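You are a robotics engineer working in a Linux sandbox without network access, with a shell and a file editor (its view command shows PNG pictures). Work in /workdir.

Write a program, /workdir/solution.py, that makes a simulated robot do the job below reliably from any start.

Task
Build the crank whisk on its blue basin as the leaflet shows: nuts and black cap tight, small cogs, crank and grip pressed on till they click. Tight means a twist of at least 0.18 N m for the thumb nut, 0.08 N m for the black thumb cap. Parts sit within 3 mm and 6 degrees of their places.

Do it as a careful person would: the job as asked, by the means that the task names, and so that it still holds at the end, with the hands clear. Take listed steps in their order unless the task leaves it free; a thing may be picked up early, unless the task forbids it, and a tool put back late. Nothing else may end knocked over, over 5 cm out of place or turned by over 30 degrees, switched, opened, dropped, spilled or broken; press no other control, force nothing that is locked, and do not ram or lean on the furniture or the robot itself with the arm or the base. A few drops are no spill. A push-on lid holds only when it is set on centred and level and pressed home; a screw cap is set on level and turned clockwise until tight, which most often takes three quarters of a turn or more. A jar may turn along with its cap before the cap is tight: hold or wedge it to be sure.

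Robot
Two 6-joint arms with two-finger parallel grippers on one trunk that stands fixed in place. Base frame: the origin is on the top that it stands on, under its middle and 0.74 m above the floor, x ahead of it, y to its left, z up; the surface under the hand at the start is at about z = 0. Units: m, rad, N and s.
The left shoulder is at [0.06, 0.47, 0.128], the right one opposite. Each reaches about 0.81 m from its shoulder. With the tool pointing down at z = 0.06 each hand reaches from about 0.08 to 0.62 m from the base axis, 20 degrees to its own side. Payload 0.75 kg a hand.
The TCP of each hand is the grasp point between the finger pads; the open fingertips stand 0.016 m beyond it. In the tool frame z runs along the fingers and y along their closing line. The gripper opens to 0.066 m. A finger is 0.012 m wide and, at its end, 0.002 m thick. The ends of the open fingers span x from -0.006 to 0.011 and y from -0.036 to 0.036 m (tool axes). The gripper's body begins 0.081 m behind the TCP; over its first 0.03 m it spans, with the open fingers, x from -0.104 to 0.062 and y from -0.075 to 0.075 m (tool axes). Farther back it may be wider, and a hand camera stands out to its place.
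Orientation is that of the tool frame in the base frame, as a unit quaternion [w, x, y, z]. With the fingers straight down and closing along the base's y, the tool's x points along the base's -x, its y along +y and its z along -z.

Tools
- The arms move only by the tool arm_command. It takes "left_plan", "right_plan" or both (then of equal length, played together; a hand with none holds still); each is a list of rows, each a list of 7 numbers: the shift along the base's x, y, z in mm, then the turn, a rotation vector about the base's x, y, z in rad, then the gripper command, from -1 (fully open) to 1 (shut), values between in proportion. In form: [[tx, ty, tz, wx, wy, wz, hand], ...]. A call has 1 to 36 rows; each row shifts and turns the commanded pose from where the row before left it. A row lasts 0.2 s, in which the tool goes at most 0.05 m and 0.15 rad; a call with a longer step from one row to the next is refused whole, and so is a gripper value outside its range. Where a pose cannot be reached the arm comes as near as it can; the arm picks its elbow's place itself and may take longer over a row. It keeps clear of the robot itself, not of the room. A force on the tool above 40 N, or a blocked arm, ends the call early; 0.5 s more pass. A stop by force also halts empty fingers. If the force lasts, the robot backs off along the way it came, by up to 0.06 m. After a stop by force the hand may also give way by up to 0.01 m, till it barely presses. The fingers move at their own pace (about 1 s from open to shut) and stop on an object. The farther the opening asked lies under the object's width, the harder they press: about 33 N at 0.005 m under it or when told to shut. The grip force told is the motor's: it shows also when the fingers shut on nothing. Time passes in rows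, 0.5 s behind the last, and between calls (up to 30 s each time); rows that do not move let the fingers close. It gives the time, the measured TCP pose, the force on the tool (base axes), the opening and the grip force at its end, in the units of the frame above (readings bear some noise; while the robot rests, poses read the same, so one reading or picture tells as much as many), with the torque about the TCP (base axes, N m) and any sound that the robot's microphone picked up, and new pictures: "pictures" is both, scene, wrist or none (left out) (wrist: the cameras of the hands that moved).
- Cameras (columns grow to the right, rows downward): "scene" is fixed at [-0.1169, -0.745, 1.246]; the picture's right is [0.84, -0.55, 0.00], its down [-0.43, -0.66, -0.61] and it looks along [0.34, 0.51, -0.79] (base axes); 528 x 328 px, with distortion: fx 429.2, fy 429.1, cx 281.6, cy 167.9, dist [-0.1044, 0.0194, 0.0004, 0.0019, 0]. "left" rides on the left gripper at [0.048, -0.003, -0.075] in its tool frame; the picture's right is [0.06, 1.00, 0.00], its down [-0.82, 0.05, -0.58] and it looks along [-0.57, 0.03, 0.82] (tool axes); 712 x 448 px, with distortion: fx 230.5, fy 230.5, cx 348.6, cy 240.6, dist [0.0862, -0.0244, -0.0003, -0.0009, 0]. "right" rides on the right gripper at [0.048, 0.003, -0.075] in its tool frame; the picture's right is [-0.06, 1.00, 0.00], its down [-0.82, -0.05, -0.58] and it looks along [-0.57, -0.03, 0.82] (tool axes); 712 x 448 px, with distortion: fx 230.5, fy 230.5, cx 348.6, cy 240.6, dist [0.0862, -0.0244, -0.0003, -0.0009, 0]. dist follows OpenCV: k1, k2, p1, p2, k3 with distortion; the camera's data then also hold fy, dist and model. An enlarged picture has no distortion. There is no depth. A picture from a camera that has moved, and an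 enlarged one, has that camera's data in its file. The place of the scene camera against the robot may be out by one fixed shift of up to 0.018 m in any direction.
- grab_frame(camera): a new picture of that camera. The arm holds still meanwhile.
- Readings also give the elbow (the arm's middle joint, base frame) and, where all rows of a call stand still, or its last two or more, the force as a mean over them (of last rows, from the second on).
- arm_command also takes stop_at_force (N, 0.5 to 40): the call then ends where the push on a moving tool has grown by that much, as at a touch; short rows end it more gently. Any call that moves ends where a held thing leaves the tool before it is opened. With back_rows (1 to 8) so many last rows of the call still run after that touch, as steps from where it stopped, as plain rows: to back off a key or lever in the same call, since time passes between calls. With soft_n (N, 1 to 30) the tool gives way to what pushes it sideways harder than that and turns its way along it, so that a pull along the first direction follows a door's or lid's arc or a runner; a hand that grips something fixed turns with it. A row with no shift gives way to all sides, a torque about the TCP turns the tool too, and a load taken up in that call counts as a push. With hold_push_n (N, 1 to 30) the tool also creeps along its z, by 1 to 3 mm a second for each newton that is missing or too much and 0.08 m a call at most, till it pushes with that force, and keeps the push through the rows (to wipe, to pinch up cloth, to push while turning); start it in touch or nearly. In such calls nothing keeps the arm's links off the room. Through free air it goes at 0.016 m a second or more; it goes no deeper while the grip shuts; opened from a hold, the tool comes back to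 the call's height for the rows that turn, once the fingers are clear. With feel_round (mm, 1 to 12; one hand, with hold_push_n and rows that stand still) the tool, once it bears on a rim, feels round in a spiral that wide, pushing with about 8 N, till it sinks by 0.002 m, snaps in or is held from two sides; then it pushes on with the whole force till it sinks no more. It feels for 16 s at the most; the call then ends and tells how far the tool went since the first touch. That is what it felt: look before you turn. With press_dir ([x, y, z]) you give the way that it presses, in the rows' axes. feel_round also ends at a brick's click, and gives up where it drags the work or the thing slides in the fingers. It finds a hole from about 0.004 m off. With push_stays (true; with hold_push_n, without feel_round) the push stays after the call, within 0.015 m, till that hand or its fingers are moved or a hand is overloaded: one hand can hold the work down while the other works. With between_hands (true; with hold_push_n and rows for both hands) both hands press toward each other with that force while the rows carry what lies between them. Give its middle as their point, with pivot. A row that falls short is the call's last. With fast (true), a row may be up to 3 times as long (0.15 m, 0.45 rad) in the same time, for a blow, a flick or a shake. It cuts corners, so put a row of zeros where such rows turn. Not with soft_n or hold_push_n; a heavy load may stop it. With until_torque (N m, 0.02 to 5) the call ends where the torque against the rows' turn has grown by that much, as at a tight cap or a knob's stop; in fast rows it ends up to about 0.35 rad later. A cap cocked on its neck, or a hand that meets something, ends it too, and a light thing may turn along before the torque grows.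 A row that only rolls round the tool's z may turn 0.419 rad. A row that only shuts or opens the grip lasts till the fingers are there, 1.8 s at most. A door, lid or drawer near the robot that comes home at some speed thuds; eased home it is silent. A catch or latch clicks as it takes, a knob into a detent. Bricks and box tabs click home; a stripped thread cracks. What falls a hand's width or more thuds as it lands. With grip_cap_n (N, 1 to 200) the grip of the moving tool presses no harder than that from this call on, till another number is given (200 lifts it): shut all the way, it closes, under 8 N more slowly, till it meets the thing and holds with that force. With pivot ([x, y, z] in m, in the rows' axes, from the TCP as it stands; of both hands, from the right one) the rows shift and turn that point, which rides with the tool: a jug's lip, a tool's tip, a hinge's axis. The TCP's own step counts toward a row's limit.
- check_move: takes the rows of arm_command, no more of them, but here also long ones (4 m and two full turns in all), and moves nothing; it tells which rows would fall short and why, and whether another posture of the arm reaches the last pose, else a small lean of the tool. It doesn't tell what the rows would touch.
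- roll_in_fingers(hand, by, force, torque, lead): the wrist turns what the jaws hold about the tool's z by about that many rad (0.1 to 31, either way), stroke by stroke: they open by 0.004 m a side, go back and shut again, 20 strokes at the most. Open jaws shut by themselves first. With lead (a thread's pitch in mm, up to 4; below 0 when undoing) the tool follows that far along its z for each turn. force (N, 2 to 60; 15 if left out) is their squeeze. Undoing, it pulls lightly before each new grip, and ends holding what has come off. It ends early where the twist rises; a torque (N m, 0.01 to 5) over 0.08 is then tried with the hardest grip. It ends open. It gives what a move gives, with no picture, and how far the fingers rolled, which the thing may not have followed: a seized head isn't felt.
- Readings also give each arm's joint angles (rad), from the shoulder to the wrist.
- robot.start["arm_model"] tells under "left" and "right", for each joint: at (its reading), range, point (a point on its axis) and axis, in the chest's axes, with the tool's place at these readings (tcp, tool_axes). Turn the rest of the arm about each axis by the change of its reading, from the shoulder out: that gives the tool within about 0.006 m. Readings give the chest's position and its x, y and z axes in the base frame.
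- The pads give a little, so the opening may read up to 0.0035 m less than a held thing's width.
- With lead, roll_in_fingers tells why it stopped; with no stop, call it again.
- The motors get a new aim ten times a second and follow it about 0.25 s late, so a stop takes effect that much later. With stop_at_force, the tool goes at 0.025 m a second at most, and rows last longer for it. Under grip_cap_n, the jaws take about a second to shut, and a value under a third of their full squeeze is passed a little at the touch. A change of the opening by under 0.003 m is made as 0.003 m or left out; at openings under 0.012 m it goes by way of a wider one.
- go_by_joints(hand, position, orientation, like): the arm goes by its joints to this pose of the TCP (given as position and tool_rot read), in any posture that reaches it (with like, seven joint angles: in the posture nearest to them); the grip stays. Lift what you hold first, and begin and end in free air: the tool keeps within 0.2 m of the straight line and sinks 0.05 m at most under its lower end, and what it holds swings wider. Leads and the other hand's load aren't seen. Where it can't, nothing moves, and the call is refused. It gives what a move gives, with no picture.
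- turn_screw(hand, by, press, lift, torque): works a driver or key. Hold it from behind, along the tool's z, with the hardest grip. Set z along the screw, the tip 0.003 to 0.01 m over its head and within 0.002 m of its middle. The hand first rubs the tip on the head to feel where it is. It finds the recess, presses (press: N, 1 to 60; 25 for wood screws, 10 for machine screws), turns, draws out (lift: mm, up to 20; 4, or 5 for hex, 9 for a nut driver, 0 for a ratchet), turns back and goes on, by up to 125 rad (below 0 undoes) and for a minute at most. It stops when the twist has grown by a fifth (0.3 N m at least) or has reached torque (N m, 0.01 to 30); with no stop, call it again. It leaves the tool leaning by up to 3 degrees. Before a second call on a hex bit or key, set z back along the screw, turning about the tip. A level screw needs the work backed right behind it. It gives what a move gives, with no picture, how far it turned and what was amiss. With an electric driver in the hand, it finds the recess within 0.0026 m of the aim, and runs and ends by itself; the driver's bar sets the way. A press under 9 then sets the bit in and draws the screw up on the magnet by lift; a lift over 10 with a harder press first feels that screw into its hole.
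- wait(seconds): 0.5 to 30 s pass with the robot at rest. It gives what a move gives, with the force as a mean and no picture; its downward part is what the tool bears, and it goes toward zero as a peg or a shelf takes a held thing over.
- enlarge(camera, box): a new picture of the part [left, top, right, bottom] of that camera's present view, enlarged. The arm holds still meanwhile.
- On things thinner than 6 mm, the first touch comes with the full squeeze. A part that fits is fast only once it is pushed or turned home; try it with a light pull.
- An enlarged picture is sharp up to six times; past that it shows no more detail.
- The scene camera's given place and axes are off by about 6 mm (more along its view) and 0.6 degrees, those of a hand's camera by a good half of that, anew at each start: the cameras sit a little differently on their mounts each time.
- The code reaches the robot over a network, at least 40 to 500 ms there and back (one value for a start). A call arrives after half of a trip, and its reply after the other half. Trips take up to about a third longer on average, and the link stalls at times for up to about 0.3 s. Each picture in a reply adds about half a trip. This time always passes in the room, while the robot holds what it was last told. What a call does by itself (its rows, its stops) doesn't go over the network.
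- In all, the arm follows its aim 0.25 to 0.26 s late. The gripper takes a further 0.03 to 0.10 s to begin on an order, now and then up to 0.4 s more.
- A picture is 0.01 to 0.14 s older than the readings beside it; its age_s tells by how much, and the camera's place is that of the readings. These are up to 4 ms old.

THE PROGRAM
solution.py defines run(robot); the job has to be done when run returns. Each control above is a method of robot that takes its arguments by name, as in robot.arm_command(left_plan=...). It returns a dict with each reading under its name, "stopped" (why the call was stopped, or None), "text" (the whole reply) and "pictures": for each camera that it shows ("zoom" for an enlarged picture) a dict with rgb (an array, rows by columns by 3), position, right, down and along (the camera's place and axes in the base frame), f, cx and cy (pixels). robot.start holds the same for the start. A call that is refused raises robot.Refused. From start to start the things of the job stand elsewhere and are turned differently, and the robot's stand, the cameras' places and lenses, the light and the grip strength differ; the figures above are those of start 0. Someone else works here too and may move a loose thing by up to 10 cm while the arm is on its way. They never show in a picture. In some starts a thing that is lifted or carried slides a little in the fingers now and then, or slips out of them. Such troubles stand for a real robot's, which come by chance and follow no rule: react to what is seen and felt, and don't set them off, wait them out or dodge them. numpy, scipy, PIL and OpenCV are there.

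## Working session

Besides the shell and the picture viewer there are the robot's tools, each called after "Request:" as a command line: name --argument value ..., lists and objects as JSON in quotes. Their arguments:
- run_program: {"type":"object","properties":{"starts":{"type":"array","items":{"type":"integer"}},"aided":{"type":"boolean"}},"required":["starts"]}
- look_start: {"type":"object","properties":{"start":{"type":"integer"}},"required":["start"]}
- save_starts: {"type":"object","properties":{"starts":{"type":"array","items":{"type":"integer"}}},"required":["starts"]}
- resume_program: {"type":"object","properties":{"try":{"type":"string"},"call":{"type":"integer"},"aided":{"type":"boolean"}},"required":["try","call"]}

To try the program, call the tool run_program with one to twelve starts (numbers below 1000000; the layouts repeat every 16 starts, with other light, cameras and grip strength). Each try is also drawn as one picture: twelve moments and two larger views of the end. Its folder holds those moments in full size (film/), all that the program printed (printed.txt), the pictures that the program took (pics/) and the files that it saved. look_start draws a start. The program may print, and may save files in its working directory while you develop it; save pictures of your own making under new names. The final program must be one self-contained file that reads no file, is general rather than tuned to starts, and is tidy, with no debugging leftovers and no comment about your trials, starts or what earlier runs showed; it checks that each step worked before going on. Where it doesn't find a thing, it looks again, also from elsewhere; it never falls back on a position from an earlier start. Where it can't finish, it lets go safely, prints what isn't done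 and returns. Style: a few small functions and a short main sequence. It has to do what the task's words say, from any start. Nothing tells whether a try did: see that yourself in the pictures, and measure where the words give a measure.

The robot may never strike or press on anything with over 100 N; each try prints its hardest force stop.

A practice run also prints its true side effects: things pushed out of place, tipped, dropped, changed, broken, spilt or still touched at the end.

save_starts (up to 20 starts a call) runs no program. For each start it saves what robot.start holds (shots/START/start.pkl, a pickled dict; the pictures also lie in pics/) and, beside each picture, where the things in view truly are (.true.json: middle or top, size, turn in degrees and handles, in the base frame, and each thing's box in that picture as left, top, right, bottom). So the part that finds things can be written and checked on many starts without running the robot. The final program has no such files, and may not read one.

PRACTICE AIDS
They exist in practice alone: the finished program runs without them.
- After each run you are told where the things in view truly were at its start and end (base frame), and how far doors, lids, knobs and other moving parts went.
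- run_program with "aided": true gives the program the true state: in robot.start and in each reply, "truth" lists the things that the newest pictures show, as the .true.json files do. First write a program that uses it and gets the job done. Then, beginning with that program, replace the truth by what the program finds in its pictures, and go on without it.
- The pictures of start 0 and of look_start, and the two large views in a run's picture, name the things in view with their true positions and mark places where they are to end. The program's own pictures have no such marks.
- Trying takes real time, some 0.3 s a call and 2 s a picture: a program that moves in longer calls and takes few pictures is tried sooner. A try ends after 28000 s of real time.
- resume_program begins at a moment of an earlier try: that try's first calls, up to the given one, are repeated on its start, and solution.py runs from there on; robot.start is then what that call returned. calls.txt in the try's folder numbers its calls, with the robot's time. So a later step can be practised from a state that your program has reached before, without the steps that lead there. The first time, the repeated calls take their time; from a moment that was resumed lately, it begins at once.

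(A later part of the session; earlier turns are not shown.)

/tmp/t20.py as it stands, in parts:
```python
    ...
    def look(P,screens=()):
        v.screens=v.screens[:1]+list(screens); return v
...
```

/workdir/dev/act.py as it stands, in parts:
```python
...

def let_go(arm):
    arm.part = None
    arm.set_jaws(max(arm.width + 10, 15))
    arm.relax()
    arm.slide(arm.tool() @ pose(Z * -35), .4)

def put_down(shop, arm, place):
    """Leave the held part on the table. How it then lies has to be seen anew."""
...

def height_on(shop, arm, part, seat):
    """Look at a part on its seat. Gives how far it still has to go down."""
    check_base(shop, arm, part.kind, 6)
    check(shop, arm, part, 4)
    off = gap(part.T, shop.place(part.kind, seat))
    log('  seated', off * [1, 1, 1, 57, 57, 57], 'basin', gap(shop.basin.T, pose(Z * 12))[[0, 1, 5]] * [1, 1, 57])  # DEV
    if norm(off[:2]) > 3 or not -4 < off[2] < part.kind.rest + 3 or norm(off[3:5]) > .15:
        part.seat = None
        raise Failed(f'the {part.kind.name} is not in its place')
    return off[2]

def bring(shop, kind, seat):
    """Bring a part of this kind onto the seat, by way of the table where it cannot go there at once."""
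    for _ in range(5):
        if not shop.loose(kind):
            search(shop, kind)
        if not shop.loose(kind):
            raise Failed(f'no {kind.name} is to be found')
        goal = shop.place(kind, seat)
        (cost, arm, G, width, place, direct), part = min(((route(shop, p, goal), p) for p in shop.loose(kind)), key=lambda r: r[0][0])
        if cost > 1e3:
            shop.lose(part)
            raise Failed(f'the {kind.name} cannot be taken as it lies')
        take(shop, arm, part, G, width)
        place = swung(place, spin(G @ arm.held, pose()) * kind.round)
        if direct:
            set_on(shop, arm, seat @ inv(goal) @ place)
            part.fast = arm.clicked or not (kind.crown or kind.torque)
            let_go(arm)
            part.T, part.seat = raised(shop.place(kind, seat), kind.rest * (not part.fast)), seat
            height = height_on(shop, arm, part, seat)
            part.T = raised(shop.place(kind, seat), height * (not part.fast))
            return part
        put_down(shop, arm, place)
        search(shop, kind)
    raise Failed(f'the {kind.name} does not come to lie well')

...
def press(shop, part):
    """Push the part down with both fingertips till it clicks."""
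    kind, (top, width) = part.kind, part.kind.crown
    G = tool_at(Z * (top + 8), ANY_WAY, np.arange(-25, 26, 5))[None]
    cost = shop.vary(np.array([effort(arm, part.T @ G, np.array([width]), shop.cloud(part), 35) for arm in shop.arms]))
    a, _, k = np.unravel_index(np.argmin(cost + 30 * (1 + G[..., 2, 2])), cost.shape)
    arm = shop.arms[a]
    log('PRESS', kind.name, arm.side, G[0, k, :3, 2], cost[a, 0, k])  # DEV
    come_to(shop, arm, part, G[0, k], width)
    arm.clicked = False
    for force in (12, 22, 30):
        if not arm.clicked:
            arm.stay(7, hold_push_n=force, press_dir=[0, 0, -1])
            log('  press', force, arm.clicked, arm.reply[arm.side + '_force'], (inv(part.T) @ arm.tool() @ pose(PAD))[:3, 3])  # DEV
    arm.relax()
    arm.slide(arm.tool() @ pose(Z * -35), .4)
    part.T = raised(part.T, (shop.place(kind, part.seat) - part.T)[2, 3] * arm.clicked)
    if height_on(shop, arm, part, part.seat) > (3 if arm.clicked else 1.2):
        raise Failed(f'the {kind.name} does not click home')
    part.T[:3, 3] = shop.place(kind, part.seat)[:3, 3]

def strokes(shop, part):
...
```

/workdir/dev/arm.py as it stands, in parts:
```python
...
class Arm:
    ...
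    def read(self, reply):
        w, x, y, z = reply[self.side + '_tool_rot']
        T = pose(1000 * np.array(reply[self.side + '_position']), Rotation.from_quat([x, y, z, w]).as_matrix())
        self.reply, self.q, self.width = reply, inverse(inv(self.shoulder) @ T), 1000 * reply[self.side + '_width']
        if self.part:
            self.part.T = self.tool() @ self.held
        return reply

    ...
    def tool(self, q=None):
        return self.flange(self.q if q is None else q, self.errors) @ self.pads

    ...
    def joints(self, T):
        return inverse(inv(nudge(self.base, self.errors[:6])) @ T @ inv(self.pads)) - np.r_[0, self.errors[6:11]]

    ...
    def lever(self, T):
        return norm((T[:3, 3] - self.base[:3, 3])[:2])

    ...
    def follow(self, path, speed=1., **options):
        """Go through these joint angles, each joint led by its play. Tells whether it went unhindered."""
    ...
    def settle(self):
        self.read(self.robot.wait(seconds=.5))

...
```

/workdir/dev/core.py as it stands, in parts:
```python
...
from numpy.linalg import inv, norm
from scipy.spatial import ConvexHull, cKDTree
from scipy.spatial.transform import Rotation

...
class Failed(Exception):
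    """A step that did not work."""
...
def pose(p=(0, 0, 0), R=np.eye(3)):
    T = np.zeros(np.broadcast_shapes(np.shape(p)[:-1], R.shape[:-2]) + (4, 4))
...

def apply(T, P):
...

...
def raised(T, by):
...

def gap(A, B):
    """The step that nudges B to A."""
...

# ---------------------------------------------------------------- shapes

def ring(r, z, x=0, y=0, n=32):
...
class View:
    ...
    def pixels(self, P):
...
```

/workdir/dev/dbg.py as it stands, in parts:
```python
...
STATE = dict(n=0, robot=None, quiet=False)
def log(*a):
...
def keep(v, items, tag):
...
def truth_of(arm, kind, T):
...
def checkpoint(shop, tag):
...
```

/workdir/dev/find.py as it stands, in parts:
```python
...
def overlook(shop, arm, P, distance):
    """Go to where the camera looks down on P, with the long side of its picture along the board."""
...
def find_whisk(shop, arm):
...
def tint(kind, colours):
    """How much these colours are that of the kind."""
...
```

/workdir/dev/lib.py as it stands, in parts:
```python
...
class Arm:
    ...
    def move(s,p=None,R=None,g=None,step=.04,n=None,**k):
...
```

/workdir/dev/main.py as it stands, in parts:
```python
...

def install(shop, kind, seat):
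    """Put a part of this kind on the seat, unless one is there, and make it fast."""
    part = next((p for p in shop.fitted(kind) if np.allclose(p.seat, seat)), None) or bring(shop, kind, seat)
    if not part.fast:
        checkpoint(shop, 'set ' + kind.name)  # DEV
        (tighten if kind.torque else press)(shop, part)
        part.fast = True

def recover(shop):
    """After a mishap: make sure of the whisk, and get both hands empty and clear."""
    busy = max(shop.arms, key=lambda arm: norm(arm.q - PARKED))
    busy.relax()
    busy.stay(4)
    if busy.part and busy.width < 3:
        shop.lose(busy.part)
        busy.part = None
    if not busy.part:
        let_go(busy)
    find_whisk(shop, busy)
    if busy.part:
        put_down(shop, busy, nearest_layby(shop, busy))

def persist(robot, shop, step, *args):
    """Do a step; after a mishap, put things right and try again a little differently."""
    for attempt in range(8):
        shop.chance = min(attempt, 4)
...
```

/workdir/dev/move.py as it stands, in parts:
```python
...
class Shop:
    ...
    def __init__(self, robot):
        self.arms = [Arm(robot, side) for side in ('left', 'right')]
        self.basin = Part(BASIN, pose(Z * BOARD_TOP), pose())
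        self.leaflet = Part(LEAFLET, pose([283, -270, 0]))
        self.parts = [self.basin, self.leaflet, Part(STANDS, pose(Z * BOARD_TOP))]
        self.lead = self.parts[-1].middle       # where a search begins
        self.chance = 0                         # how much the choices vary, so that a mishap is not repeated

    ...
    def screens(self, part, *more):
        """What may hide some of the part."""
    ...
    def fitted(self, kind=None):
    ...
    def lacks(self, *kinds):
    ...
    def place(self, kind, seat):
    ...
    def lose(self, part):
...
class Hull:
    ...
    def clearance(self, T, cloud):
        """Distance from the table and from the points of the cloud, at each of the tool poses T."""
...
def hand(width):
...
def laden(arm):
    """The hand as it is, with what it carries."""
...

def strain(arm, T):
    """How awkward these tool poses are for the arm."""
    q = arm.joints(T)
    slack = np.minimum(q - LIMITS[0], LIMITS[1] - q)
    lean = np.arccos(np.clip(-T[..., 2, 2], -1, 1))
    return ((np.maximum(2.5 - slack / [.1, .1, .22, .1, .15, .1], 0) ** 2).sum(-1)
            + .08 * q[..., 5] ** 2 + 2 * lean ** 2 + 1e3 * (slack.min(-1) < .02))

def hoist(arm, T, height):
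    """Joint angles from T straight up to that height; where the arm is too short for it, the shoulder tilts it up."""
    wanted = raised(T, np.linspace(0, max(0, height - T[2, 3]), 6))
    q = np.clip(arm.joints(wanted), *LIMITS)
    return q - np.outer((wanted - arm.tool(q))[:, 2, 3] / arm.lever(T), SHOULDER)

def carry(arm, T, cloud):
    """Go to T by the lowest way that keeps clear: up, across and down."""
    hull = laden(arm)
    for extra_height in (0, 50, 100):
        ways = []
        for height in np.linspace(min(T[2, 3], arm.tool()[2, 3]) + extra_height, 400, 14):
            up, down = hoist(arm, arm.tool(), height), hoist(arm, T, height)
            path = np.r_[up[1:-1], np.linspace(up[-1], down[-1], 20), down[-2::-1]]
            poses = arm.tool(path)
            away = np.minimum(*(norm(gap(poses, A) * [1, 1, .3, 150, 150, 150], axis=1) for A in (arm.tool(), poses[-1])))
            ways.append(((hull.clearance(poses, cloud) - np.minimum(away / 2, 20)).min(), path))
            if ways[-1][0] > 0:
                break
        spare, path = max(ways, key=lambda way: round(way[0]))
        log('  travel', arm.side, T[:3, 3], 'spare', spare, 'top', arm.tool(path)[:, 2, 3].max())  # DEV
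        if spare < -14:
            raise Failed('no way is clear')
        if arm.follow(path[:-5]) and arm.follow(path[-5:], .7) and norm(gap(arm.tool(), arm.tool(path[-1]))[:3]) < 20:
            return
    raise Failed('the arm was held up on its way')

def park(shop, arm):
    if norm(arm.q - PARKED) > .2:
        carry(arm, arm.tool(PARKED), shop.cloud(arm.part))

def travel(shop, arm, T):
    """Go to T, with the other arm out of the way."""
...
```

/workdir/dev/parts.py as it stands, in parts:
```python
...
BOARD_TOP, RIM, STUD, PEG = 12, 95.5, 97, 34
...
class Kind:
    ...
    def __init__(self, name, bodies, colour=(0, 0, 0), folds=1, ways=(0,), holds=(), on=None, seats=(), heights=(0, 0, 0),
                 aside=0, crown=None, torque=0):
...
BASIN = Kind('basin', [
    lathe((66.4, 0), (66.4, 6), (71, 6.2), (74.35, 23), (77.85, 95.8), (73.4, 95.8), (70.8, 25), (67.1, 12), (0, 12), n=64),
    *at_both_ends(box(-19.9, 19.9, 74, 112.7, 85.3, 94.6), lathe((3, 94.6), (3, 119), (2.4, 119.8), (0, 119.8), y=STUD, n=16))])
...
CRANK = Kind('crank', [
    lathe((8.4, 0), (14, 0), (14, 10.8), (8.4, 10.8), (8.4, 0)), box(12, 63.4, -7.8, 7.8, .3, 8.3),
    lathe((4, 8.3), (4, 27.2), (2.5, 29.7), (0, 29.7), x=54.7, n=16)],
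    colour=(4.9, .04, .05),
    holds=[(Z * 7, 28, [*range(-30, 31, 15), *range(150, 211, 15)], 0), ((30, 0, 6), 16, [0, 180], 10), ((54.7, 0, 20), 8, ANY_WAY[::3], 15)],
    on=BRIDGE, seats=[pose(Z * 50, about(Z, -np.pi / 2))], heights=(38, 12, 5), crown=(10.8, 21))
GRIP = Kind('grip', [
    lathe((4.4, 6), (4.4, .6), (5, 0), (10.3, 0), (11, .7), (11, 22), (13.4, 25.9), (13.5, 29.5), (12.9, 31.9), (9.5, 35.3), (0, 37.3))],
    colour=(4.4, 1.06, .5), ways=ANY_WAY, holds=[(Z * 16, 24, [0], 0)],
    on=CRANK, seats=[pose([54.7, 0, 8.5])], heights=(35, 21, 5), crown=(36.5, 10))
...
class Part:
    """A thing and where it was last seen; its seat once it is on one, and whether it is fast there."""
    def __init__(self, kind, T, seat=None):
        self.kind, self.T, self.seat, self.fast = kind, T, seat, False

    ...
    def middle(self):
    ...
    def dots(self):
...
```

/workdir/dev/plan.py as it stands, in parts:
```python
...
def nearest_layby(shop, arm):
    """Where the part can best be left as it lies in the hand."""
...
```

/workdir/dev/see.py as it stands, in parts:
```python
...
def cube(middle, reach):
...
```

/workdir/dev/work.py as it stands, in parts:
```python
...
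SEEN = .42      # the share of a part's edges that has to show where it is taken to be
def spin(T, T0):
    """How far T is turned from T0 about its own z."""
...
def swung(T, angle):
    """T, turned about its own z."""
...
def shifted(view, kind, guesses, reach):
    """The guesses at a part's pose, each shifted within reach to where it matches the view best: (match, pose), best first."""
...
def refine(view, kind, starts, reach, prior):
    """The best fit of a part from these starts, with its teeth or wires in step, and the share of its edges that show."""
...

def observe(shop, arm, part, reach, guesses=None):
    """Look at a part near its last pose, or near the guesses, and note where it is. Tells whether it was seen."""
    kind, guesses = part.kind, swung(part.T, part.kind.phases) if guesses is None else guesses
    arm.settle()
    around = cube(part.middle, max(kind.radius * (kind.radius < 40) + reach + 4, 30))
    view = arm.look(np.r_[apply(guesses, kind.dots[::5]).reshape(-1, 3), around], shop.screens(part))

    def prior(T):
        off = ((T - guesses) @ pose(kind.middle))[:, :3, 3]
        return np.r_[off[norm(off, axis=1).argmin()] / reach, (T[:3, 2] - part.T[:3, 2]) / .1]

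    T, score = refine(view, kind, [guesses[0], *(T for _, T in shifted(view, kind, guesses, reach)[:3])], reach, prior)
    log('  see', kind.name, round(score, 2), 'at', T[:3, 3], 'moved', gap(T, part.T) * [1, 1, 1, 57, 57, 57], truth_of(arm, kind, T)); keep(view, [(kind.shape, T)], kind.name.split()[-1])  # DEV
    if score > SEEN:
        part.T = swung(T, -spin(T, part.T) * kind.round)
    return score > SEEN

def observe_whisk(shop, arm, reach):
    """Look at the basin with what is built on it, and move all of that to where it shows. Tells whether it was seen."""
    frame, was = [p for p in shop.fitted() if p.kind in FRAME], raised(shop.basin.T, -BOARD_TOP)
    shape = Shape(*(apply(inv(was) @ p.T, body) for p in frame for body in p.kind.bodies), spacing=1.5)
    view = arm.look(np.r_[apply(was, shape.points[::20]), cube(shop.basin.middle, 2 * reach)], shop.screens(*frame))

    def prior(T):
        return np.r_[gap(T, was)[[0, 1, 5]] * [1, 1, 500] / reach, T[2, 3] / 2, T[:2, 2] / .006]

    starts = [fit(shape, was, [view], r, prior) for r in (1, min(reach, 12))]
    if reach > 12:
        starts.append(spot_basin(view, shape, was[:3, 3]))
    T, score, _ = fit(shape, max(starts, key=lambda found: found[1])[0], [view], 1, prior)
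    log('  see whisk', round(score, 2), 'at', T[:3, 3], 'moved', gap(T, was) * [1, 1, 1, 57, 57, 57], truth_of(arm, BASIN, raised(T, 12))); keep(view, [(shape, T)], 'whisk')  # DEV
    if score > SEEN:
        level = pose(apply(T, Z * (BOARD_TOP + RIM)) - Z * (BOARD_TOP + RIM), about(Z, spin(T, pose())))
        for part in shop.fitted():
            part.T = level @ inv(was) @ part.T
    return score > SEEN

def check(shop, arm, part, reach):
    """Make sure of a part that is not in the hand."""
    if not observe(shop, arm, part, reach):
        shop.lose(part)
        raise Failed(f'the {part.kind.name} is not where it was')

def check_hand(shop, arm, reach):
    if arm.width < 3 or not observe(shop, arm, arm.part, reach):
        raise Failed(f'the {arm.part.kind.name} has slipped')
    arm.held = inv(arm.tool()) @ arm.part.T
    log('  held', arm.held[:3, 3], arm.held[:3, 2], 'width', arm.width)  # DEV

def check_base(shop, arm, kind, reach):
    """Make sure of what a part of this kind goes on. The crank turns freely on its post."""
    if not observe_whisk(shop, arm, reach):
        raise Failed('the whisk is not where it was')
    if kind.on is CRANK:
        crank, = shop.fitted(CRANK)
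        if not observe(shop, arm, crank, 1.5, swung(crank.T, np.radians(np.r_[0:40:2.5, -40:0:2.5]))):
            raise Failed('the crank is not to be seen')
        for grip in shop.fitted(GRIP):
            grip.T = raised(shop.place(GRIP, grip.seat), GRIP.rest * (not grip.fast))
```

```bash
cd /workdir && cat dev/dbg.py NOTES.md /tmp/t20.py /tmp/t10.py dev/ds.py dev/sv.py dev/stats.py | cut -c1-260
```

```text
import numpy as np, cv2, pickle, os
np.set_printoptions(precision=2, suppress=True, linewidth=220)
STATE = dict(n=0, robot=None, quiet=False)
def log(*a):
    if STATE['quiet']: return
    with open('log.txt', 'a') as f: print(*[round(x, 3) if isinstance(x, (float, np.floating)) else x for x in a], file=f)
def overlay(v, items):
    im = v.rgb.copy()
    for it, c in zip(items, [(0, 255, 0), (255, 0, 255), (0, 255, 255), (255, 255, 0)] * 9):
        P, D = v.edges(it[0], it[1], most=1500)
        u = np.round(v.pixels(P)).astype(int)
        im[u[:, 1], u[:, 0]] = c
    return im
def keep(v, items, tag):
    if STATE['quiet']: return
    STATE['n'] += 1
    os.makedirs('k', exist_ok=True)
    cv2.imwrite(f"k/{STATE['n']:04d}_{tag}.jpg", overlay(v, items)[:, :, ::-1], [cv2.IMWRITE_JPEG_QUALITY, 90])
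    log(f"   [k{STATE['n']}]")
def pack(v, **k):
    return dict(png=cv2.imencode('.png', v.rgb)[1], f=v.f, centre=v.centre, T=v.T, q=getattr(v, 'q', None), tool=v.screens[0][1] if v.screens else None, **k)
NAMES = {'whisk bridge': 'bridge', 'wire beater': 'beater', 'splash guard': 'guard', 'drive cog': 'drive', 'cog housing': 'housing', 'small cog': 'cog', 'thumb nut': 'nut', 'crank arm': 'crank', 'black thumb cap': 'cap', 'crank grip': 'grip'}
def truths(robot):
    """name, centre in the room's frame, record"""
    T = robot.start['truth']; b = [t for t in T if 'basin' in t['name']][0]
    a = np.radians(b['yaw'] + 90); R = np.array([[np.cos(a), np.sin(a), 0], [-np.sin(a), np.cos(a), 0], [0, 0, 1]])
    return [(NAMES[t['name']], R @ (np.array(t['centre']) - np.array(b['centre']) * [1, 1, 0]) * 1000, t) for t in T if t['name'] in NAMES]
def extra(r):
    import re
    return ' | '.join(l for l in r['text'].split('\n') if not re.match(r'(left_|right_|chest |t: |(left|right) joints allow|truth|stops so far[^|]*N$|$)', l))[:500]
def room_frame(truth):
    b = [t for t in truth if 'basin' in t['name']][0]
    a = np.radians(b['yaw'] + 90); T = np.eye(4)
    T[:3, :3] = [[np.cos(a), -np.sin(a), 0], [np.sin(a), np.cos(a), 0], [0, 0, 1]]; T[:2, 3] = np.array(b['centre'][:2]) * 1000
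    return T
KNAME = {'bridge': 'whisk bridge', 'beater': 'wire beater', 'guard': 'splash guard', 'drive cog': 'drive cog', 'housing': 'cog housing', 'small cog': 'small cog', 'thumb nut': 'thumb nut', 'crank': 'crank arm', 'thumb cap': 'black thumb cap', 'grip': 'crank gr
def truth_of(arm, kind, T):
    tr = STATE.get('truth')
    if not tr or 'room' not in STATE: return ''
    c = T[:3, :3] @ kind.middle + T[:3, 3]; Ri = np.linalg.inv(STATE['room'])
    C = [(Ri[:3, :3] @ (np.array(t['centre']) * 1000) + Ri[:3, 3], t) for t in tr if t['name'] == KNAME[kind.name]]
    if not C: return ''
    p, t = min(C, key=lambda e: np.linalg.norm(e[0] - c))
    return f"| err {c - p} tilt {np.degrees(np.arccos(np.clip(T[2, 2], -1, 1))):.1f}/{t['tilt']} yaw {t['yaw']}"
class Spy:
    """counts calls, keeps the newest truth"""
    def __init__(self, robot, n=0):
        self.r, self.start, self.Refused, self.n, self.t = robot, robot.start, robot.Refused, n, robot.start.get('t', 0)
    def __getattr__(self, name):
        f = getattr(self.r, name)
        def call(**k):
            self.n += 1
            r = f(**k)
            self.t = r.get('t', self.t)
            if r.get('truth'): STATE['truth'] = r['truth']
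            return r
        return call
def checkpoint(shop, tag):
    spy = shop.arms[0].robot
    if 'start_truth' in STATE and 'room' not in STATE: STATE['room'] = room_frame(STATE['start_truth'])
    r = spy.wait(seconds=.5)
    arms = [{k: v for k, v in a.__dict__.items() if k not in ('robot', 'reply', 'part', 'lens')} for a in shop.arms]
    os.makedirs('ck', exist_ok=True)
    pickle.dump(dict(arms=arms, lens=[dict(a.lens, rgb=np.zeros(a.lens['rgb'].shape[:2] + (0,))) for a in shop.arms], lead=shop.lead,
                     parts=[(p.kind.name, {k: v for k, v in p.__dict__.items() if k != 'kind'}) for p in shop.parts], room=STATE.get('room'), n=spy.n),
                open(f"ck/{r['t']:.1f}_{spy.n}.pkl", 'wb'))
    log(f'== CK {tag} call {spy.n} t {r["t"]}')
def unpickle(f, g, spy=None):
    d = pickle.load(open(f, 'rb')); kinds = {k.name: k for k in g.values() if isinstance(k, g['Kind'])}
    shop = g['Shop'].__new__(g['Shop']); shop.arms, shop.parts, shop.lead, shop.chance = [], [], d['lead'], 0
    for ad, lens in zip(d['arms'], d['lens']):
        a = g['Arm'].__new__(g['Arm']); a.__dict__.update(ad); a.robot, a.part, a.lens, a.clicked = spy, None, lens, False; shop.arms.append(a)
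        if spy: a.read(spy.start)
    for n, pd in d['parts']:
        p = g['Part'].__new__(g['Part']); p.__dict__.update(pd); p.kind = kinds[n]; shop.parts.append(p)
    shop.basin, shop.leaflet = shop.parts[:2]
    if d['room'] is not None: STATE['room'] = d['room']
    if spy: spy.n = d['n']
    return shop
def restore(robot, g):
    import glob
    s = robot.start
    if s.get('t', 0) < 1: return None
    st = os.getcwd().split('_')[-1]
    fs = sorted(glob.glob(f"/workdir/runs/*_{st}/ck/*.pkl"), key=lambda f: (round(abs(float(os.path.basename(f).split('_')[0]) - s['t']), 1), -os.path.getmtime(f)))
    log('restored', fs[0], s['t'])
    return unpickle(fs[0], g, Spy(robot))
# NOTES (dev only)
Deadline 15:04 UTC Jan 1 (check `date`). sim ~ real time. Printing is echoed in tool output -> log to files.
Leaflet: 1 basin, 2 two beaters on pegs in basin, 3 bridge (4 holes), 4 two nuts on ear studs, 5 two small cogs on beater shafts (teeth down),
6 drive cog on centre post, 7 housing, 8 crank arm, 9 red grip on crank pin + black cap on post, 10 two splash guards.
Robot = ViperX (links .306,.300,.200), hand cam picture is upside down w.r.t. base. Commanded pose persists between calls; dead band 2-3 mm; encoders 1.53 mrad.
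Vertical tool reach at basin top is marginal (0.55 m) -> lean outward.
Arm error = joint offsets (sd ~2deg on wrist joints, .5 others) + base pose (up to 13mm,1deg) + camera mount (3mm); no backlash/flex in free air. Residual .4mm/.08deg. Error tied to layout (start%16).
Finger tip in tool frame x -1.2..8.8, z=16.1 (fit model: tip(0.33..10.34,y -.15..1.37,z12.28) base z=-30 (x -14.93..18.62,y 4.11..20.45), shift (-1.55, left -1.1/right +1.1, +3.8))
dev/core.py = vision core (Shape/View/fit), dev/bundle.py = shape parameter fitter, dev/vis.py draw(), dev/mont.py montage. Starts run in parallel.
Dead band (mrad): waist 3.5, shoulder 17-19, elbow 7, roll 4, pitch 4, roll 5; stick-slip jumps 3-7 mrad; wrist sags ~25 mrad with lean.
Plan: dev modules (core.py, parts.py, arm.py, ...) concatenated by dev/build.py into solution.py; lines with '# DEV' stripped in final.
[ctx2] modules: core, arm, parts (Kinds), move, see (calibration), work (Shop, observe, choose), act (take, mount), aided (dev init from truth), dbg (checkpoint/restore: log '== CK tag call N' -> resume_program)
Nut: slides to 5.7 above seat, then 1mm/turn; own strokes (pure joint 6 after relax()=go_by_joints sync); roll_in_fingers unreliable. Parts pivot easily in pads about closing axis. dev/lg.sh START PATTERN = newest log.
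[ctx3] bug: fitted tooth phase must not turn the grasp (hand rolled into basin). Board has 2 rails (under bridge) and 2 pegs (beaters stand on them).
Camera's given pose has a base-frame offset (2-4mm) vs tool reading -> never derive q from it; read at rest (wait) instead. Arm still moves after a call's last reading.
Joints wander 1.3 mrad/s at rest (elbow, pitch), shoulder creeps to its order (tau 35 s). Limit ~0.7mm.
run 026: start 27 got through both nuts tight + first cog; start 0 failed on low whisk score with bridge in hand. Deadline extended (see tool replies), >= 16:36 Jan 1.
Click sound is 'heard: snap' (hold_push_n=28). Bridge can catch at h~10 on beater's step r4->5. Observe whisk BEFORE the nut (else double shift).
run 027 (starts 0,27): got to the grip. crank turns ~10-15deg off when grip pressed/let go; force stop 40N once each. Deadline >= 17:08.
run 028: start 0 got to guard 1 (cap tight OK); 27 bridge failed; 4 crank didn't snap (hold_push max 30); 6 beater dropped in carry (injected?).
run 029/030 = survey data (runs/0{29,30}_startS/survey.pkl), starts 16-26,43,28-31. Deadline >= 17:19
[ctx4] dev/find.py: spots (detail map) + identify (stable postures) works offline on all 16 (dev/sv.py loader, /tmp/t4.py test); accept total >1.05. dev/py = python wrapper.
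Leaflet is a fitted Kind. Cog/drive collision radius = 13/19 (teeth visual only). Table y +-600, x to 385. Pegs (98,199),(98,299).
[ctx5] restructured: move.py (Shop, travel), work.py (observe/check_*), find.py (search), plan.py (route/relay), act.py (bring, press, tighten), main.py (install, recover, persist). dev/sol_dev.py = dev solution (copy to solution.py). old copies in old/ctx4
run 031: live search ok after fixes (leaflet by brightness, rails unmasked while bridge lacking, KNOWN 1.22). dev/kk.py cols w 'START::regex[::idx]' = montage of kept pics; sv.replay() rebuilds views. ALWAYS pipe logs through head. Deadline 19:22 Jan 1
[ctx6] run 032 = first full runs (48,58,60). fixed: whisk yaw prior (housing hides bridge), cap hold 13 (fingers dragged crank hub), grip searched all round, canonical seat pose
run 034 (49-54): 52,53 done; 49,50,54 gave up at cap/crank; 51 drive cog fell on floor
from sv import *
import time
d='/workdir/runs/032_start48'
shop=load(d+'/ck/*_1330.pkl')
arm=shop.arms[0]
fs=sorted(glob.glob(d+'/pics/*zoom.json'), key=lambda f: int(os.path.basename(f).split('_')[0]))
print(len(fs))
for k in (259,260):
    v=replay(d,k,arm)
    arm.settle=lambda: None
    def look(P,screens=()):
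        v.screens=v.screens[:1]+list(screens); return v
    arm.look=look
    print(observe_whisk(shop,arm,100))
    (crank,), (grip,) = shop.fitted(CRANK), shop.fitted(GRIP)
    home = shop.place(CRANK, crank.seat)
    t=time.time()
    print(observe(shop, arm, grip, 3, swung(home, np.radians(np.arange(0, 360, 4))) @ grip.seat), time.time()-t)
    print(np.degrees(np.arctan2(*apply(inv(home), grip.middle)[1::-1])), grip.middle)
    print(observe(shop, arm, shop.fitted(CAP)[0], 3))
from sv import *
import time
# planner on the layouts as found
def world(st):
    shop=old_shop(st); kinds={k.name:k for k in [BASIN,LEAFLET,STANDS]+STEPS}
    F=pickle.load(open(f'/tmp/found{st}.pkl','rb')); shop.leaflet.T=F[1][1]
    shop.parts+=[Part(kinds[n],T) for n,T in F[3:]]
    _,_,things=survey(st)
    for kind,c,t in things:
        if not any(p.kind is kind and norm(p.middle-c)<20 for p in shop.parts):
            if t['tilt']>3: print('  missing tilted',kind.name,c.round(),t['tilt'])
            R=about(Z,np.radians(t['yaw']+90*(kind in (BRIDGE,HOUSING,GUARD)))); shop.parts.append(Part(kind,pose(c-R@kind.middle,R)))
    return shop
if __name__=='__main__':
  for st in map(int,sys.argv[1:]):
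    shop=world(st); line=[]; t0=time.time()
    for kind in STEPS:
        for seat in kind.seats:
            goal=shop.place(kind,seat); legs=[]
            for leg in range(5):
                (cost,arm,G,width,place,direct),part=min(((route(shop,p,goal),p) for p in shop.loose(kind)),key=lambda r:r[0][0])
                lean=lambda T:round(np.degrees(np.arccos(np.clip(-T[2,2],-1,1))))
                legs.append(f"{arm.side[0]}{cost:.0f}({lean(part.T@G)}>{lean(place@G)}"+(")" if direct else f" t{180-lean(place)}@{place[0,3]:.0f},{place[1,3]:.0f})"))
                part.T=place
                if direct or cost>1e3: break
            part.T,part.seat=goal,seat
            if len(legs)>1 or cost>12: line.append(kind.name.split()[-1]+' '+' '.join(legs))
    print(st%16,f'{time.time()-t0:.0f}s',' | '.join(line),flush=True)
# data set of logged observations: view, kind, result position, true position
from sv import *
def dataset(runs, name, stage=None):
    out=[]
    for d in sum((sorted(glob.glob(f'/workdir/runs/{p}*')) for p in runs),[]):
        cks=sorted(glob.glob(d+'/ck/*.pkl'),key=os.path.getmtime)
        if not cks: continue
        shop=load(cks[-1]); side='left'; width=66; st=''; ck=None
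        L=[re.sub(r' +',' ',l).replace('[ ','[') for l in open(d+'/log.txt')]
        for i,l in enumerate(L[:-1]):
            m=re.match(r'INSTALL ([a-z ]+) \[',l)
            if m: st=m[1]
            m=re.match(r'== CK .* call (\d+)',l)
            if m: ck=glob.glob(d+f'/ck/*_{m[1]}.pkl')[0]
            m=re.match(r' travel (left|right)',l)
            if m: side=m[1]
            m=re.match(r' see ([a-z ]+) ([\d.]+) at \[(.*?)\] moved \[(.*?)\](?: \| err \[(.*?)\] tilt ([\d.]+)/(\d+) yaw ([-\d.]+))?',l)
            if m and m[1]==name and m[5] and (stage is None or st in stage):
                held=any(x.startswith(' held') for x in L[i+2:i+3]) or 'slipped' in L[i+2]
                w=float(L[i+2].split()[-1]) if L[i+2].startswith(' held') else None
                out.append(dict(d=d,k=int(re.search(r'\d+',L[i+1])[0]),arm=shop.arms[side=='right'],ck=ck,stage=st,score=float(m[2]),at=np.array(m[3].split(),float),
                    moved=np.array(m[4].split(),float),err=np.array(m[5].split(),float),tilt=int(m[7]),yaw=float(m[8]),held=held,width=w))
    return out
import sys; sys.path.insert(0,'/workdir/dev')
import main
from main import *
import glob
from mont import mont
STATE['quiet']=True
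RUNS={int(d.split('start')[1]):d for d in glob.glob('/workdir/runs/029_*')+glob.glob('/workdir/runs/030_*')}
def load(pattern): return unpickle(sorted(glob.glob(pattern), key=os.path.getmtime)[-1], vars(main))
def unpack(d):
    v=View(cv2.imdecode(d['png'],1),d['f'],d['centre'],d['T'],[(Shape(*jaws(d['width'],FINGER_HULL),spacing=20),d['tool'])]); v.q=d['q']; return v
def old_shop(st):
    d = pickle.load(open(glob.glob(RUNS[st]+'/ck/*.pkl')[0], 'rb')); shop = Shop.__new__(Shop); shop.arms = []; shop.chance=0
    for ad in d['arms']:
        a = Arm.__new__(Arm); a.__dict__.update(ad); a.part=None; a.opening=OPEN; shop.arms.append(a)
    shop.basin, shop.leaflet = Part(BASIN, pose(Z * BOARD_TOP), pose()), Part(LEAFLET, pose([283, -270, 0]))
    shop.parts = [shop.basin, shop.leaflet, Part(STANDS, pose(Z * BOARD_TOP))]
    return shop
def survey(st):
    S=pickle.load(open(RUNS[st]+'/survey.pkl','rb')); shop=old_shop(st)
    T0=shop.leaflet.T; shop.leaflet.T=best_fit(LEAFLET.shape,pose(np.outer(np.arange(-80,81,16),Y))@T0,[unpack(d) for d in S['data'] if d['tag']=='patch' and d['k'] in (7,8)],8,lambda T: gap(T,T0)/[10,200,2,.01,.01,.03])[0]
    Ri=inv(S['room']); things={}
    for tr in [S['truth']]+[d['truth'] for d in S['data']]:
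        for t in tr:
            if t['name'] in NAMES:
                c=apply(Ri,np.array(t['centre'])*1000)
                if not any(k[0]==t['name'] and norm(c-things[k][1])<25 for k in things): things[(t['name'],len(things))]=([x for x in STEPS if KNAME[x.name]==t['name']][0],c,t)
    return shop,S['data'],list(things.values())
import json, re
def rundir(st): return sorted(glob.glob(f'/workdir/runs/*_start{st}'))[-1]
def replay(d, k, arm, width=66):
    f = sorted(glob.glob(d + '/pics/*zoom.json'), key=lambda f: int(os.path.basename(f).split('_')[0]))[k - 1]; j = json.load(open(f))
    q = inverse(inv(arm.shoulder) @ camera_pose(j) @ inv(arm.mount))
    v = View(cv2.imread(f[:-4] + 'png')[:, :, ::-1].copy(), j['f'], (j['cx'], j['cy']), arm.camera(q, arm.errors), [(Shape(*jaws(width, FINGER_HULL), spacing=20), arm.tool(q))]); v.q = q
    return v
def events(d, pat):
    L = [re.sub(r' +', ' ', l).replace('[ ', '[') for l in open(d + '/log.txt')]
    return [(l, int(re.search(r'\d+', L[i + 1])[0])) for i, l in enumerate(L[:-1]) if re.search(pat, l) and L[i + 1].startswith(' [k')]
import re,glob,sys,numpy as np,collections
np.set_printoptions(precision=2,suppress=True,linewidth=200)
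S=collections.defaultdict(list)
for f in sum((glob.glob(f'/workdir/runs/{p}_*/log.txt') for p in sys.argv[1:]),[]):
    stage=''
    for l in open(f):
        l=re.sub(r' +',' ',l).replace('[ ','[')
        m=re.match(r'INSTALL ([a-z ]+) \[',l)
        if m: stage=m[1]
        m=re.match(r' see ([a-z ]+) ([\d.]+) at \[(.*?)\] moved \[(.*?)\](?: \| err \[(.*?)\] tilt ([\d.]+)/(\d+))?',l)
        if m:
            e=np.array(m[5].split(),float) if m[5] else np.full(3,np.nan)
            S[m[1]+('@'+stage if m[1]=='whisk' else '')].append([float(m[2]),*e,abs(float(m[6])-float(m[7])) if m[5] else np.nan, float(m[3].split()[2])])
for k,v in S.items():
    v=np.array(v); print(f'{k:18s} n={len(v):4d} score',np.percentile(v[:,0],[0,2,10,50]),'xy',np.nanpercentile(np.hypot(v[:,1],v[:,2]),[50,95]),'z',np.nanpercentile(v[:,3],[2,50,98]),'tilt',np.nanpercentile(v[:,4],[50,95]))
```

```bash
cd /workdir && grep -n -B6 -E "left the tool|has slipped" runs/03[1-4]_*/log.txt | grep -E "left the tool|slipped|travel|width" | sed 's/  */ /g' | cut -c1-230 | head -50
```

```text
runs/034_start50/log.txt-997- held [-3.14 1.38 20.87] [ 0.37 -0.06 -0.93] width 25.5
runs/034_start50/log.txt-998- travel left [ 2.1 7.26 234.55] spare 0.576 top 234.552
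runs/034_start50/log.txt:1001:FAILED install the thumb cap has slipped 1422.0 call 1111
runs/034_start51/log.txt-697- width 19.6 32.9 held0 [14.44 1.08 39.15]
runs/034_start51/log.txt-700- held [14.02 -0.32 38.61] [-0.4 0. -0.92] width 19.6
runs/034_start51/log.txt-701- travel right [ -0.3 -4.64 236.53] spare 5.0 top 269.738
runs/034_start51/log.txt:702: >> 1161.8 heard: thud, thud, thud | stopped in row 5 (right hand): the held thing left the tool; the commanded pose is now the measured one
runs/034_start51/log.txt:703:FAILED install the drive cog has slipped out 1161.8 call 795
runs/034_start53/log.txt-300- width 26.5 33.1 held0 [ 1.28 -0.48 21.01]
runs/034_start53/log.txt:301: >> 495.8 stopped in row 2 (left hand): the held thing left the tool; the commanded pose is now the measured one
runs/034_start53/log.txt:302:FAILED install the thumb nut has slipped out 495.8 call 325
runs/034_start53/log.txt-315- width 25.2 32.7 held0 [-0.19 -0.03 22.25]
runs/034_start53/log.txt-318- held [ 0.23 0.51 22.65] [ 0.25 0. -0.97] width 25.2
runs/034_start53/log.txt-319- travel left [ 6.84 97.18 211.75] spare 5.0 top 211.755
runs/034_start53/log.txt:320: >> 529.6 stopped in row 5 (left hand): the held thing left the tool; the commanded pose is now the measured one
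runs/034_start53/log.txt:321:FAILED install the thumb nut has slipped out 529.6 call 349
```

```bash
cd /workdir && mkdir -p old/ctx6 && cp dev/*.py old/ctx6/ && python - <<'EOF'
import re
def sub(f, a, b):
    s=open(f).read(); assert s.count(a)==1, (f, a, s.count(a)); open(f,'w').write(s.replace(a,b))
sub('dev/core.py', "from scipy.spatial import ConvexHull, cKDTree\n", "from scipy.sparse.csgraph import dijkstra\nfrom scipy.spatial import ConvexHull, cKDTree\n")
sub('dev/core.py', "# ---------------------------------------------------------------- shapes\n", '''def cheapest(places, toll, start, goal):
    """The cheapest way from cell to cell of a table of places, at this toll for each mm: its rows and columns."""
    cells, P = np.indices(toll.shape).reshape(2, -1).T, places.reshape(-1, 3)
    fares = (abs(cells[:, None] - cells).max(2) == 1) * (norm(P[:, None] - P, axis=2) + 1) * (toll.ravel() + toll.reshape(-1, 1))
    way, goal = [np.ravel_multi_index(start, toll.shape)], np.ravel_multi_index(goal, toll.shape)
    onward = dijkstra(fares, indices=goal, return_predecessors=True)[1]
    while way[-1] != goal:
        way.append(onward[way[-1]])
    return tuple(cells[way].T)

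# ---------------------------------------------------------------- shapes
''')
s=open('dev/move.py').read()
a=s.index('def strain'); b=s.index('def park')
s=s[:a]+'''def strain(arm, T):
    """How awkward these tool poses are for the arm: near a joint's limit, with the wrist over the waist, or leaning."""
    q = arm.joints(T)
    out = UPPER * np.sin(q[..., 1:2] + BEND) + FORE * np.sin(q[..., 1:2] + q[..., 2:3])
    slack = np.concatenate([np.minimum(q - LIMITS[0], LIMITS[1] - q), (out - 90) / 300], -1)
    lean = np.arccos(np.clip(-T[..., 2, 2], -1, 1))
    return ((np.maximum(2.5 - slack / [.1, .1, .22, .1, .15, .1, .1], 0) ** 2).sum(-1)
            + .08 * q[..., 5] ** 2 + 2 * lean ** 2 + 1e3 * (slack.min(-1) < .02))

def hoist(arm, T, heights):
    """Joint angles with the tool over T at those heights; where the arm is too short for it, the shoulder tilts it up."""
    wanted = raised(T, heights - T[2, 3])
    q = np.clip(arm.joints(wanted), *LIMITS)
    return q - np.outer((wanted - arm.tool(q))[:, 2, 3] / arm.lever(T), SHOULDER)

def clear_way(arm, T, cloud, least):
    """Joint angles along a way to T that keeps clear, and that far over its lower end. A load stays low and so cannot fall far."""
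    ends = np.array([arm.tool(), T])
    low = ends[:, 2, 3].min()
    heights = np.sort(np.r_[ends[:, 2, 3], np.linspace(low, max(400, low + 60), 15)[1:]])
    q = np.linspace(*(hoist(arm, end, heights) for end in ends), 18)
    poses, (first, last) = arm.tool(q), np.searchsorted(heights, ends[:, 2, 3])
    away = np.minimum(*(norm(gap(poses, end) * [1, 1, .3, 150, 150, 150], axis=-1) for end in (poses[0, first], poses[-1, last])))
    spare = laden(arm).clearance(poses.reshape(-1, 4, 4), cloud).reshape(away.shape) - np.minimum(away / 2, 20)
    toll = 1 + (heights - low) / (40 if arm.part else -2000) + np.maximum(low + least - heights, 0) + 3 * np.minimum(spare, 0) ** 2
    way = cheapest(poses[..., :3, 3], toll, (0, first), (len(q) - 1, last))
    log('  travel', arm.side, T[:3, 3], 'spare', spare[way].min(), 'top', poses[way][:, 2, 3].max())  # DEV
    if spare[way].min() < -14:
        raise Failed('no way is clear')
    return q[way][1:]

def carry(arm, T, cloud):
    """Go to T; if the arm is held up, by a higher way."""
    for least in (0, 50, 100):
        path = clear_way(arm, T, cloud, least)
        if (arm.follow(path[:-4], .6 if arm.part else 1) and arm.follow(path[-4:], .6)
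                and norm(gap(arm.tool(), arm.tool(path[-1]))[:3]) < 20):
            return
    raise Failed('the arm was held up on its way')

'''+s[b:]
open('dev/move.py','w').write(s)

s=open('dev/work.py').read()
a=s.index('def observe(shop'); b=s.index('def observe_whisk')
s=s[:a]+'''def whereabouts(shop, part, swing):
    """Guesses at a part's pose. The crank and its grip may have swung round the post by so many degrees."""
    if part.seat is None or part.kind not in (CRANK, GRIP):
        return swung(part.T, part.kind.phases)
    post = shop.place(CRANK, CRANK.seats[0])
    return swung(post, np.radians(np.r_[0:swing:3, -swing:0:3])) @ inv(post) @ part.T

def observe(shop, arm, part, reach, swing=30):
    """Look at a part near its last pose, and note where it is. Tells whether it was seen."""
    kind, guesses, tilt = part.kind, whereabouts(shop, part, swing), .1 if part.seat is None else .025
    arm.settle()
    around = cube(part.middle, max(kind.radius * (kind.radius < 40) + reach + 4, 30))
    riders = shop.fitted(CRANK) if kind is GRIP else []
    view = arm.look(np.r_[apply(guesses, kind.dots[::5]).reshape(-1, 3), around], shop.screens(part, *riders))

    def prior(T):
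        off = ((T - guesses) @ pose(kind.middle))[:, :3, 3]
        return np.r_[off[norm(off, axis=1).argmin()] / reach, (T[:3, 2] - part.T[:3, 2]) / tilt]

    T, score = refine(view, kind, [guesses[0], *(T for _, T in shifted(view, kind, guesses, reach)[:3])], reach, prior)
    log('  see', kind.name, round(score, 2), 'at', T[:3, 3], 'moved', gap(T, part.T) * [1, 1, 1, 57, 57, 57], truth_of(arm, kind, T)); keep(view, [(kind.shape, T)], kind.name.split()[-1])  # DEV
    observe.last = score, view, T  # DEV
    if score > SEEN:
        part.T = swung(T, -spin(T, part.T) * kind.round)
    return score > SEEN

'''+s[b:]
s=s.replace("for r in (1, min(reach, 12))]", "for r in (1, 4, 12)]")
a=s.index('def check(shop'); b=s.index('def check_hand')
s=s[:a]+'''def check(shop, arm, part, reach, swing=30):
    """Make sure of a part that is not in the hand. A grip on its pin tells how the crank stands."""
    if not observe(shop, arm, part, reach, swing):
        if not part.fast:
            shop.lose(part)
        raise Failed(f'the {part.kind.name} is not where it was')
    if part in shop.fitted(GRIP):
        crank, = shop.fitted(CRANK)
        post = shop.place(CRANK, crank.seat)
        crank.T = swung(post, np.arctan2(*apply(inv(post), part.middle)[1::-1]))

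'''+s[b:]
a=s.index('def check_base')
s=s[:a]+'''def check_base(shop, arm, kind, reach):
    """Make sure of what a part of this kind goes on."""
    if not observe_whisk(shop, arm, reach):
        raise Failed('the whisk is not where it was')
    if kind is GRIP and not shop.fitted(GRIP):
        check(shop, arm, *shop.fitted(CRANK), 2)
'''
open('dev/work.py','w').write(s)
EOF
grep -n "riders" dev/work.py
```

```text
47:    riders = shop.fitted(CRANK) if kind is GRIP else []
48:    view = arm.look(np.r_[apply(guesses, kind.dots[::5]).reshape(-1, 3), around], shop.screens(part, *riders))
```

```bash
cd /workdir && python - <<'EOF'
def sub(f, a, b):
    s=open(f).read(); assert s.count(a)==1, (f, a, s.count(a)); open(f,'w').write(s.replace(a,b))
W='dev/work.py'
sub(W, "    riders = shop.fitted(CRANK) if kind is GRIP else []\n", "")
sub(W, "shop.screens(part, *riders))", "shop.screens(part))")
sub(W, "def check(shop, arm, part, reach, swing=30):", "def check(shop, arm, part, reach, swings=(30, 180)):")
sub(W, "    if not observe(shop, arm, part, reach, swing):\n", "    if not any(observe(shop, arm, part, reach, swing) for swing in swings):\n")
A='dev/act.py'
sub(A, '''            part.fast = arm.clicked or not (kind.crown or kind.torque)
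            let_go(arm)
            part.T, part.seat = raised(shop.place(kind, seat), kind.rest * (not part.fast)), seat
            height = height_on(shop, arm, part, seat)
            part.T = raised(shop.place(kind, seat), height * (not part.fast))
            return part
''', '''            let_go(arm)
            part.T, part.seat = raised(shop.place(kind, seat), kind.rest * (not arm.clicked)), seat
            part.fast = height_on(shop, arm, part) < 2 and arm.clicked
            return part
''')
s=open(A).read()
a=s.index('def height_on'); b=s.index('def bring')
s=s[:a]+'''def height_on(shop, arm, part):
    """Look at a part on its seat. Gives how far it still has to go down."""
    check_base(shop, arm, part.kind, 6)
    check(shop, arm, part, 4)
    place = shop.place(part.kind, part.seat)
    off = gap(part.T, place)
    log('  seated', off * [1, 1, 1, 57, 57, 57], 'basin', gap(shop.basin.T, pose(Z * 12))[[0, 1, 5]] * [1, 1, 57])  # DEV
    if norm(off[:2]) > 3 or not -4 < off[2] < part.kind.rest + 3 or norm(off[3:5]) > .15:
        part.seat = None
        raise Failed(f'the {part.kind.name} is not in its place')
    part.T = raised(swung(place, off[5] * (part.kind is CRANK)), off[2] * (part.kind.rest > 0))
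    return off[2]

def find_seated(shop, kind, seat):
    """The part that a look from above shows on this seat, if there is one."""
    part = Part(kind, raised(shop.place(kind, seat), kind.rest / 2), seat)
    arm = shop.arms[int(part.middle[1] < 0)]
    overlook(shop, arm, part.middle, 190 + kind.radius)
    if observe_whisk(shop, arm, 6) and observe(shop, arm, part, 5, 180):
        shop.parts.append(part)
        height_on(shop, arm, part)
        return part

'''+s[b:]
s=s.replace("height_on(shop, arm, part, part.seat)", "height_on(shop, arm, part)")
s=s.replace('''        raise Failed(f'the {kind.name} does not click home')
    part.T[:3, 3] = shop.place(kind, part.seat)[:3, 3]
''','''        raise Failed(f'the {kind.name} does not click home')
''')
s=s.replace('''    home = shop.place(CRANK, crank.seat)
    if not observe(shop, arm, grip, 3, swung(home, np.radians(np.arange(0, 360, 4))) @ grip.seat):
        raise Failed('the grip is not to be seen')
    angle = np.arctan2(*apply(inv(home), grip.middle)[1::-1])
    crank.T, grip.T = swung(home, angle), swung(home, angle) @ grip.seat
''','''    check(shop, arm, grip, 3, [180])
    grip.T, angle = shop.place(GRIP, grip.seat), spin(crank.T, shop.place(CRANK, crank.seat))
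''')
open(A,'w').write(s)
M='dev/main.py'
s=open(M).read()
a=s.index('def install'); b=s.index('def recover')
s=s[:a]+'''def install(shop, kind, seat):
    """Put a part of this kind on the seat, unless a mishap has left one there, and make it fast."""
    probe(shop, kind, seat, 'empty')  # DEV
    part = shop.chance and shop.lacks(kind) and find_seated(shop, kind, seat) or bring(shop, kind, seat)
    if kind.rest and not part.fast:
        checkpoint(shop, 'set ' + kind.name)  # DEV
        (tighten if kind.torque else press)(shop, part)
    part.T[2, 3], part.fast = shop.place(kind, seat)[2, 3], True
    probe(shop, kind, seat, 'full')  # DEV

def probe(shop, kind, seat, state):  # DEV
    if STATE.get('probe') and not shop.chance:  # DEV
        part = Part(kind, raised(shop.place(kind, seat), kind.rest / 2), seat)  # DEV
        arm, all_parts = shop.arms[int(part.middle[1] < 0)], shop.parts  # DEV
        overlook(shop, arm, part.middle, 190 + kind.radius)  # DEV
        observe_whisk(shop, arm, 6)  # DEV
        shop.parts = [p for p in all_parts if p.kind is not kind or p.seat is None or not np.allclose(p.seat, seat)]  # DEV
        observe(shop, arm, part, 5, 180)  # DEV
        shop.parts = all_parts  # DEV
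        score, view, T = observe.last  # DEV
        faces = np.float32(view.pixels(apply(T, kind.shape.faces.mean(1))))  # DEV
        colours = cv2.remap(view.levels[0], faces[None], None, cv2.INTER_NEAREST)  # DEV
        log('PROBE', state, kind.name, float(score), float(tint(kind, colours).mean()), gap(T, shop.place(kind, seat)) * [1, 1, 1, 57, 57, 57])  # DEV

'''+s[b:]
s=s.replace('''    find_whisk(shop, busy)
    if busy.part:
        put_down(shop, busy, nearest_layby(shop, busy))
''','''    find_whisk(shop, busy)
    if busy.part:
        put_down(shop, busy, nearest_layby(shop, busy))
    for part in shop.fitted():
        if not part.fast:
            shop.lose(part)
''')
open(M,'w').write(s)
sub('dev/move.py', "self.basin = Part(BASIN, pose(Z * BOARD_TOP), pose())", "self.basin = Part(BASIN, pose(Z * BOARD_TOP), pose(), fast=True)")
sub('dev/parts.py', "def __init__(self, kind, T, seat=None):\n        self.kind, self.T, self.seat, self.fast = kind, T, seat, False", "def __init__(self, kind, T, seat=None, fast=False):\n        self.kind, self.T, self.seat, self.fast = kind, T, seat, fast")
sub('dev/dbg.py', "    shop.basin, shop.leaflet = shop.parts[:2]\n", "    shop.basin, shop.leaflet = shop.parts[:2]; shop.basin.fast = True\n")
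EOF
grep -n "part.T" dev/act.py | cut -c1-200
```

```text
49:    arm.opening, planned = min(opening, OPEN), part.T @ G @ pose(PAD)
52:        now = part.T @ G @ pose(PAD)
67:    held = inv(arm.tool()) @ part.T
90:    log('  put down', gap(part.T, place) * [1, 1, 1, 57, 57, 57], lead(arm))  # DEV
100:        height = (arm.part.T - goal)[2, 3]
104:        log('  lower', catches, gap(arm.part.T, goal) * [1, 1, 1, 57, 57, 57], 'lead', ((arm.order - arm.q) * 1000).round())  # DEV
141:            log('  on', gap(part.T, over(0)) * [1, 1, 1, 57, 57, 57])  # DEV
142:            if arm.clicked or (part.T - over(0))[2, 3] < kind.rest + 4:
145:        arm.slide(raised(arm.tool(), (over(kind.narrow + 10) - part.T)[2, 3]), .3)
154:    off = gap(part.T, place)
159:    part.T = raised(swung(place, off[5] * (part.kind is CRANK)), off[2] * (part.kind.rest > 0))
189:            part.T, part.seat = raised(shop.place(kind, seat), kind.rest * (not arm.clicked)), seat
202:    cost = shop.vary(np.array([effort(arm, part.T @ G, np.array([width]), shop.cloud(part), 35) for arm in shop.arms]))
211:            log('  press', force, arm.clicked, arm.reply[arm.side + '_force'], (inv(part.T) @ arm.tool() @ pose(PAD))[:3, 3])  # DEV
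214:    part.T = raised(part.T, (shop.place(kind, part.seat) - part.T)[2, 3] * arm.clicked)
225:            T = pose(part.T[:3, 3]) @ G
246:    come_to(shop, arm, part, inv(part.T) @ pose(part.T[:3, 3]) @ G[0], width + 2 * ROOM)
248:        aim(arm, pose(Z * PAD[2]), pose(part.T[:3, 3]) @ G[0] @ pose(Z * PAD[2]), 0, .8, 1)
251:        path = arm.joints(pose(part.T[:3, 3]) @ G)
```

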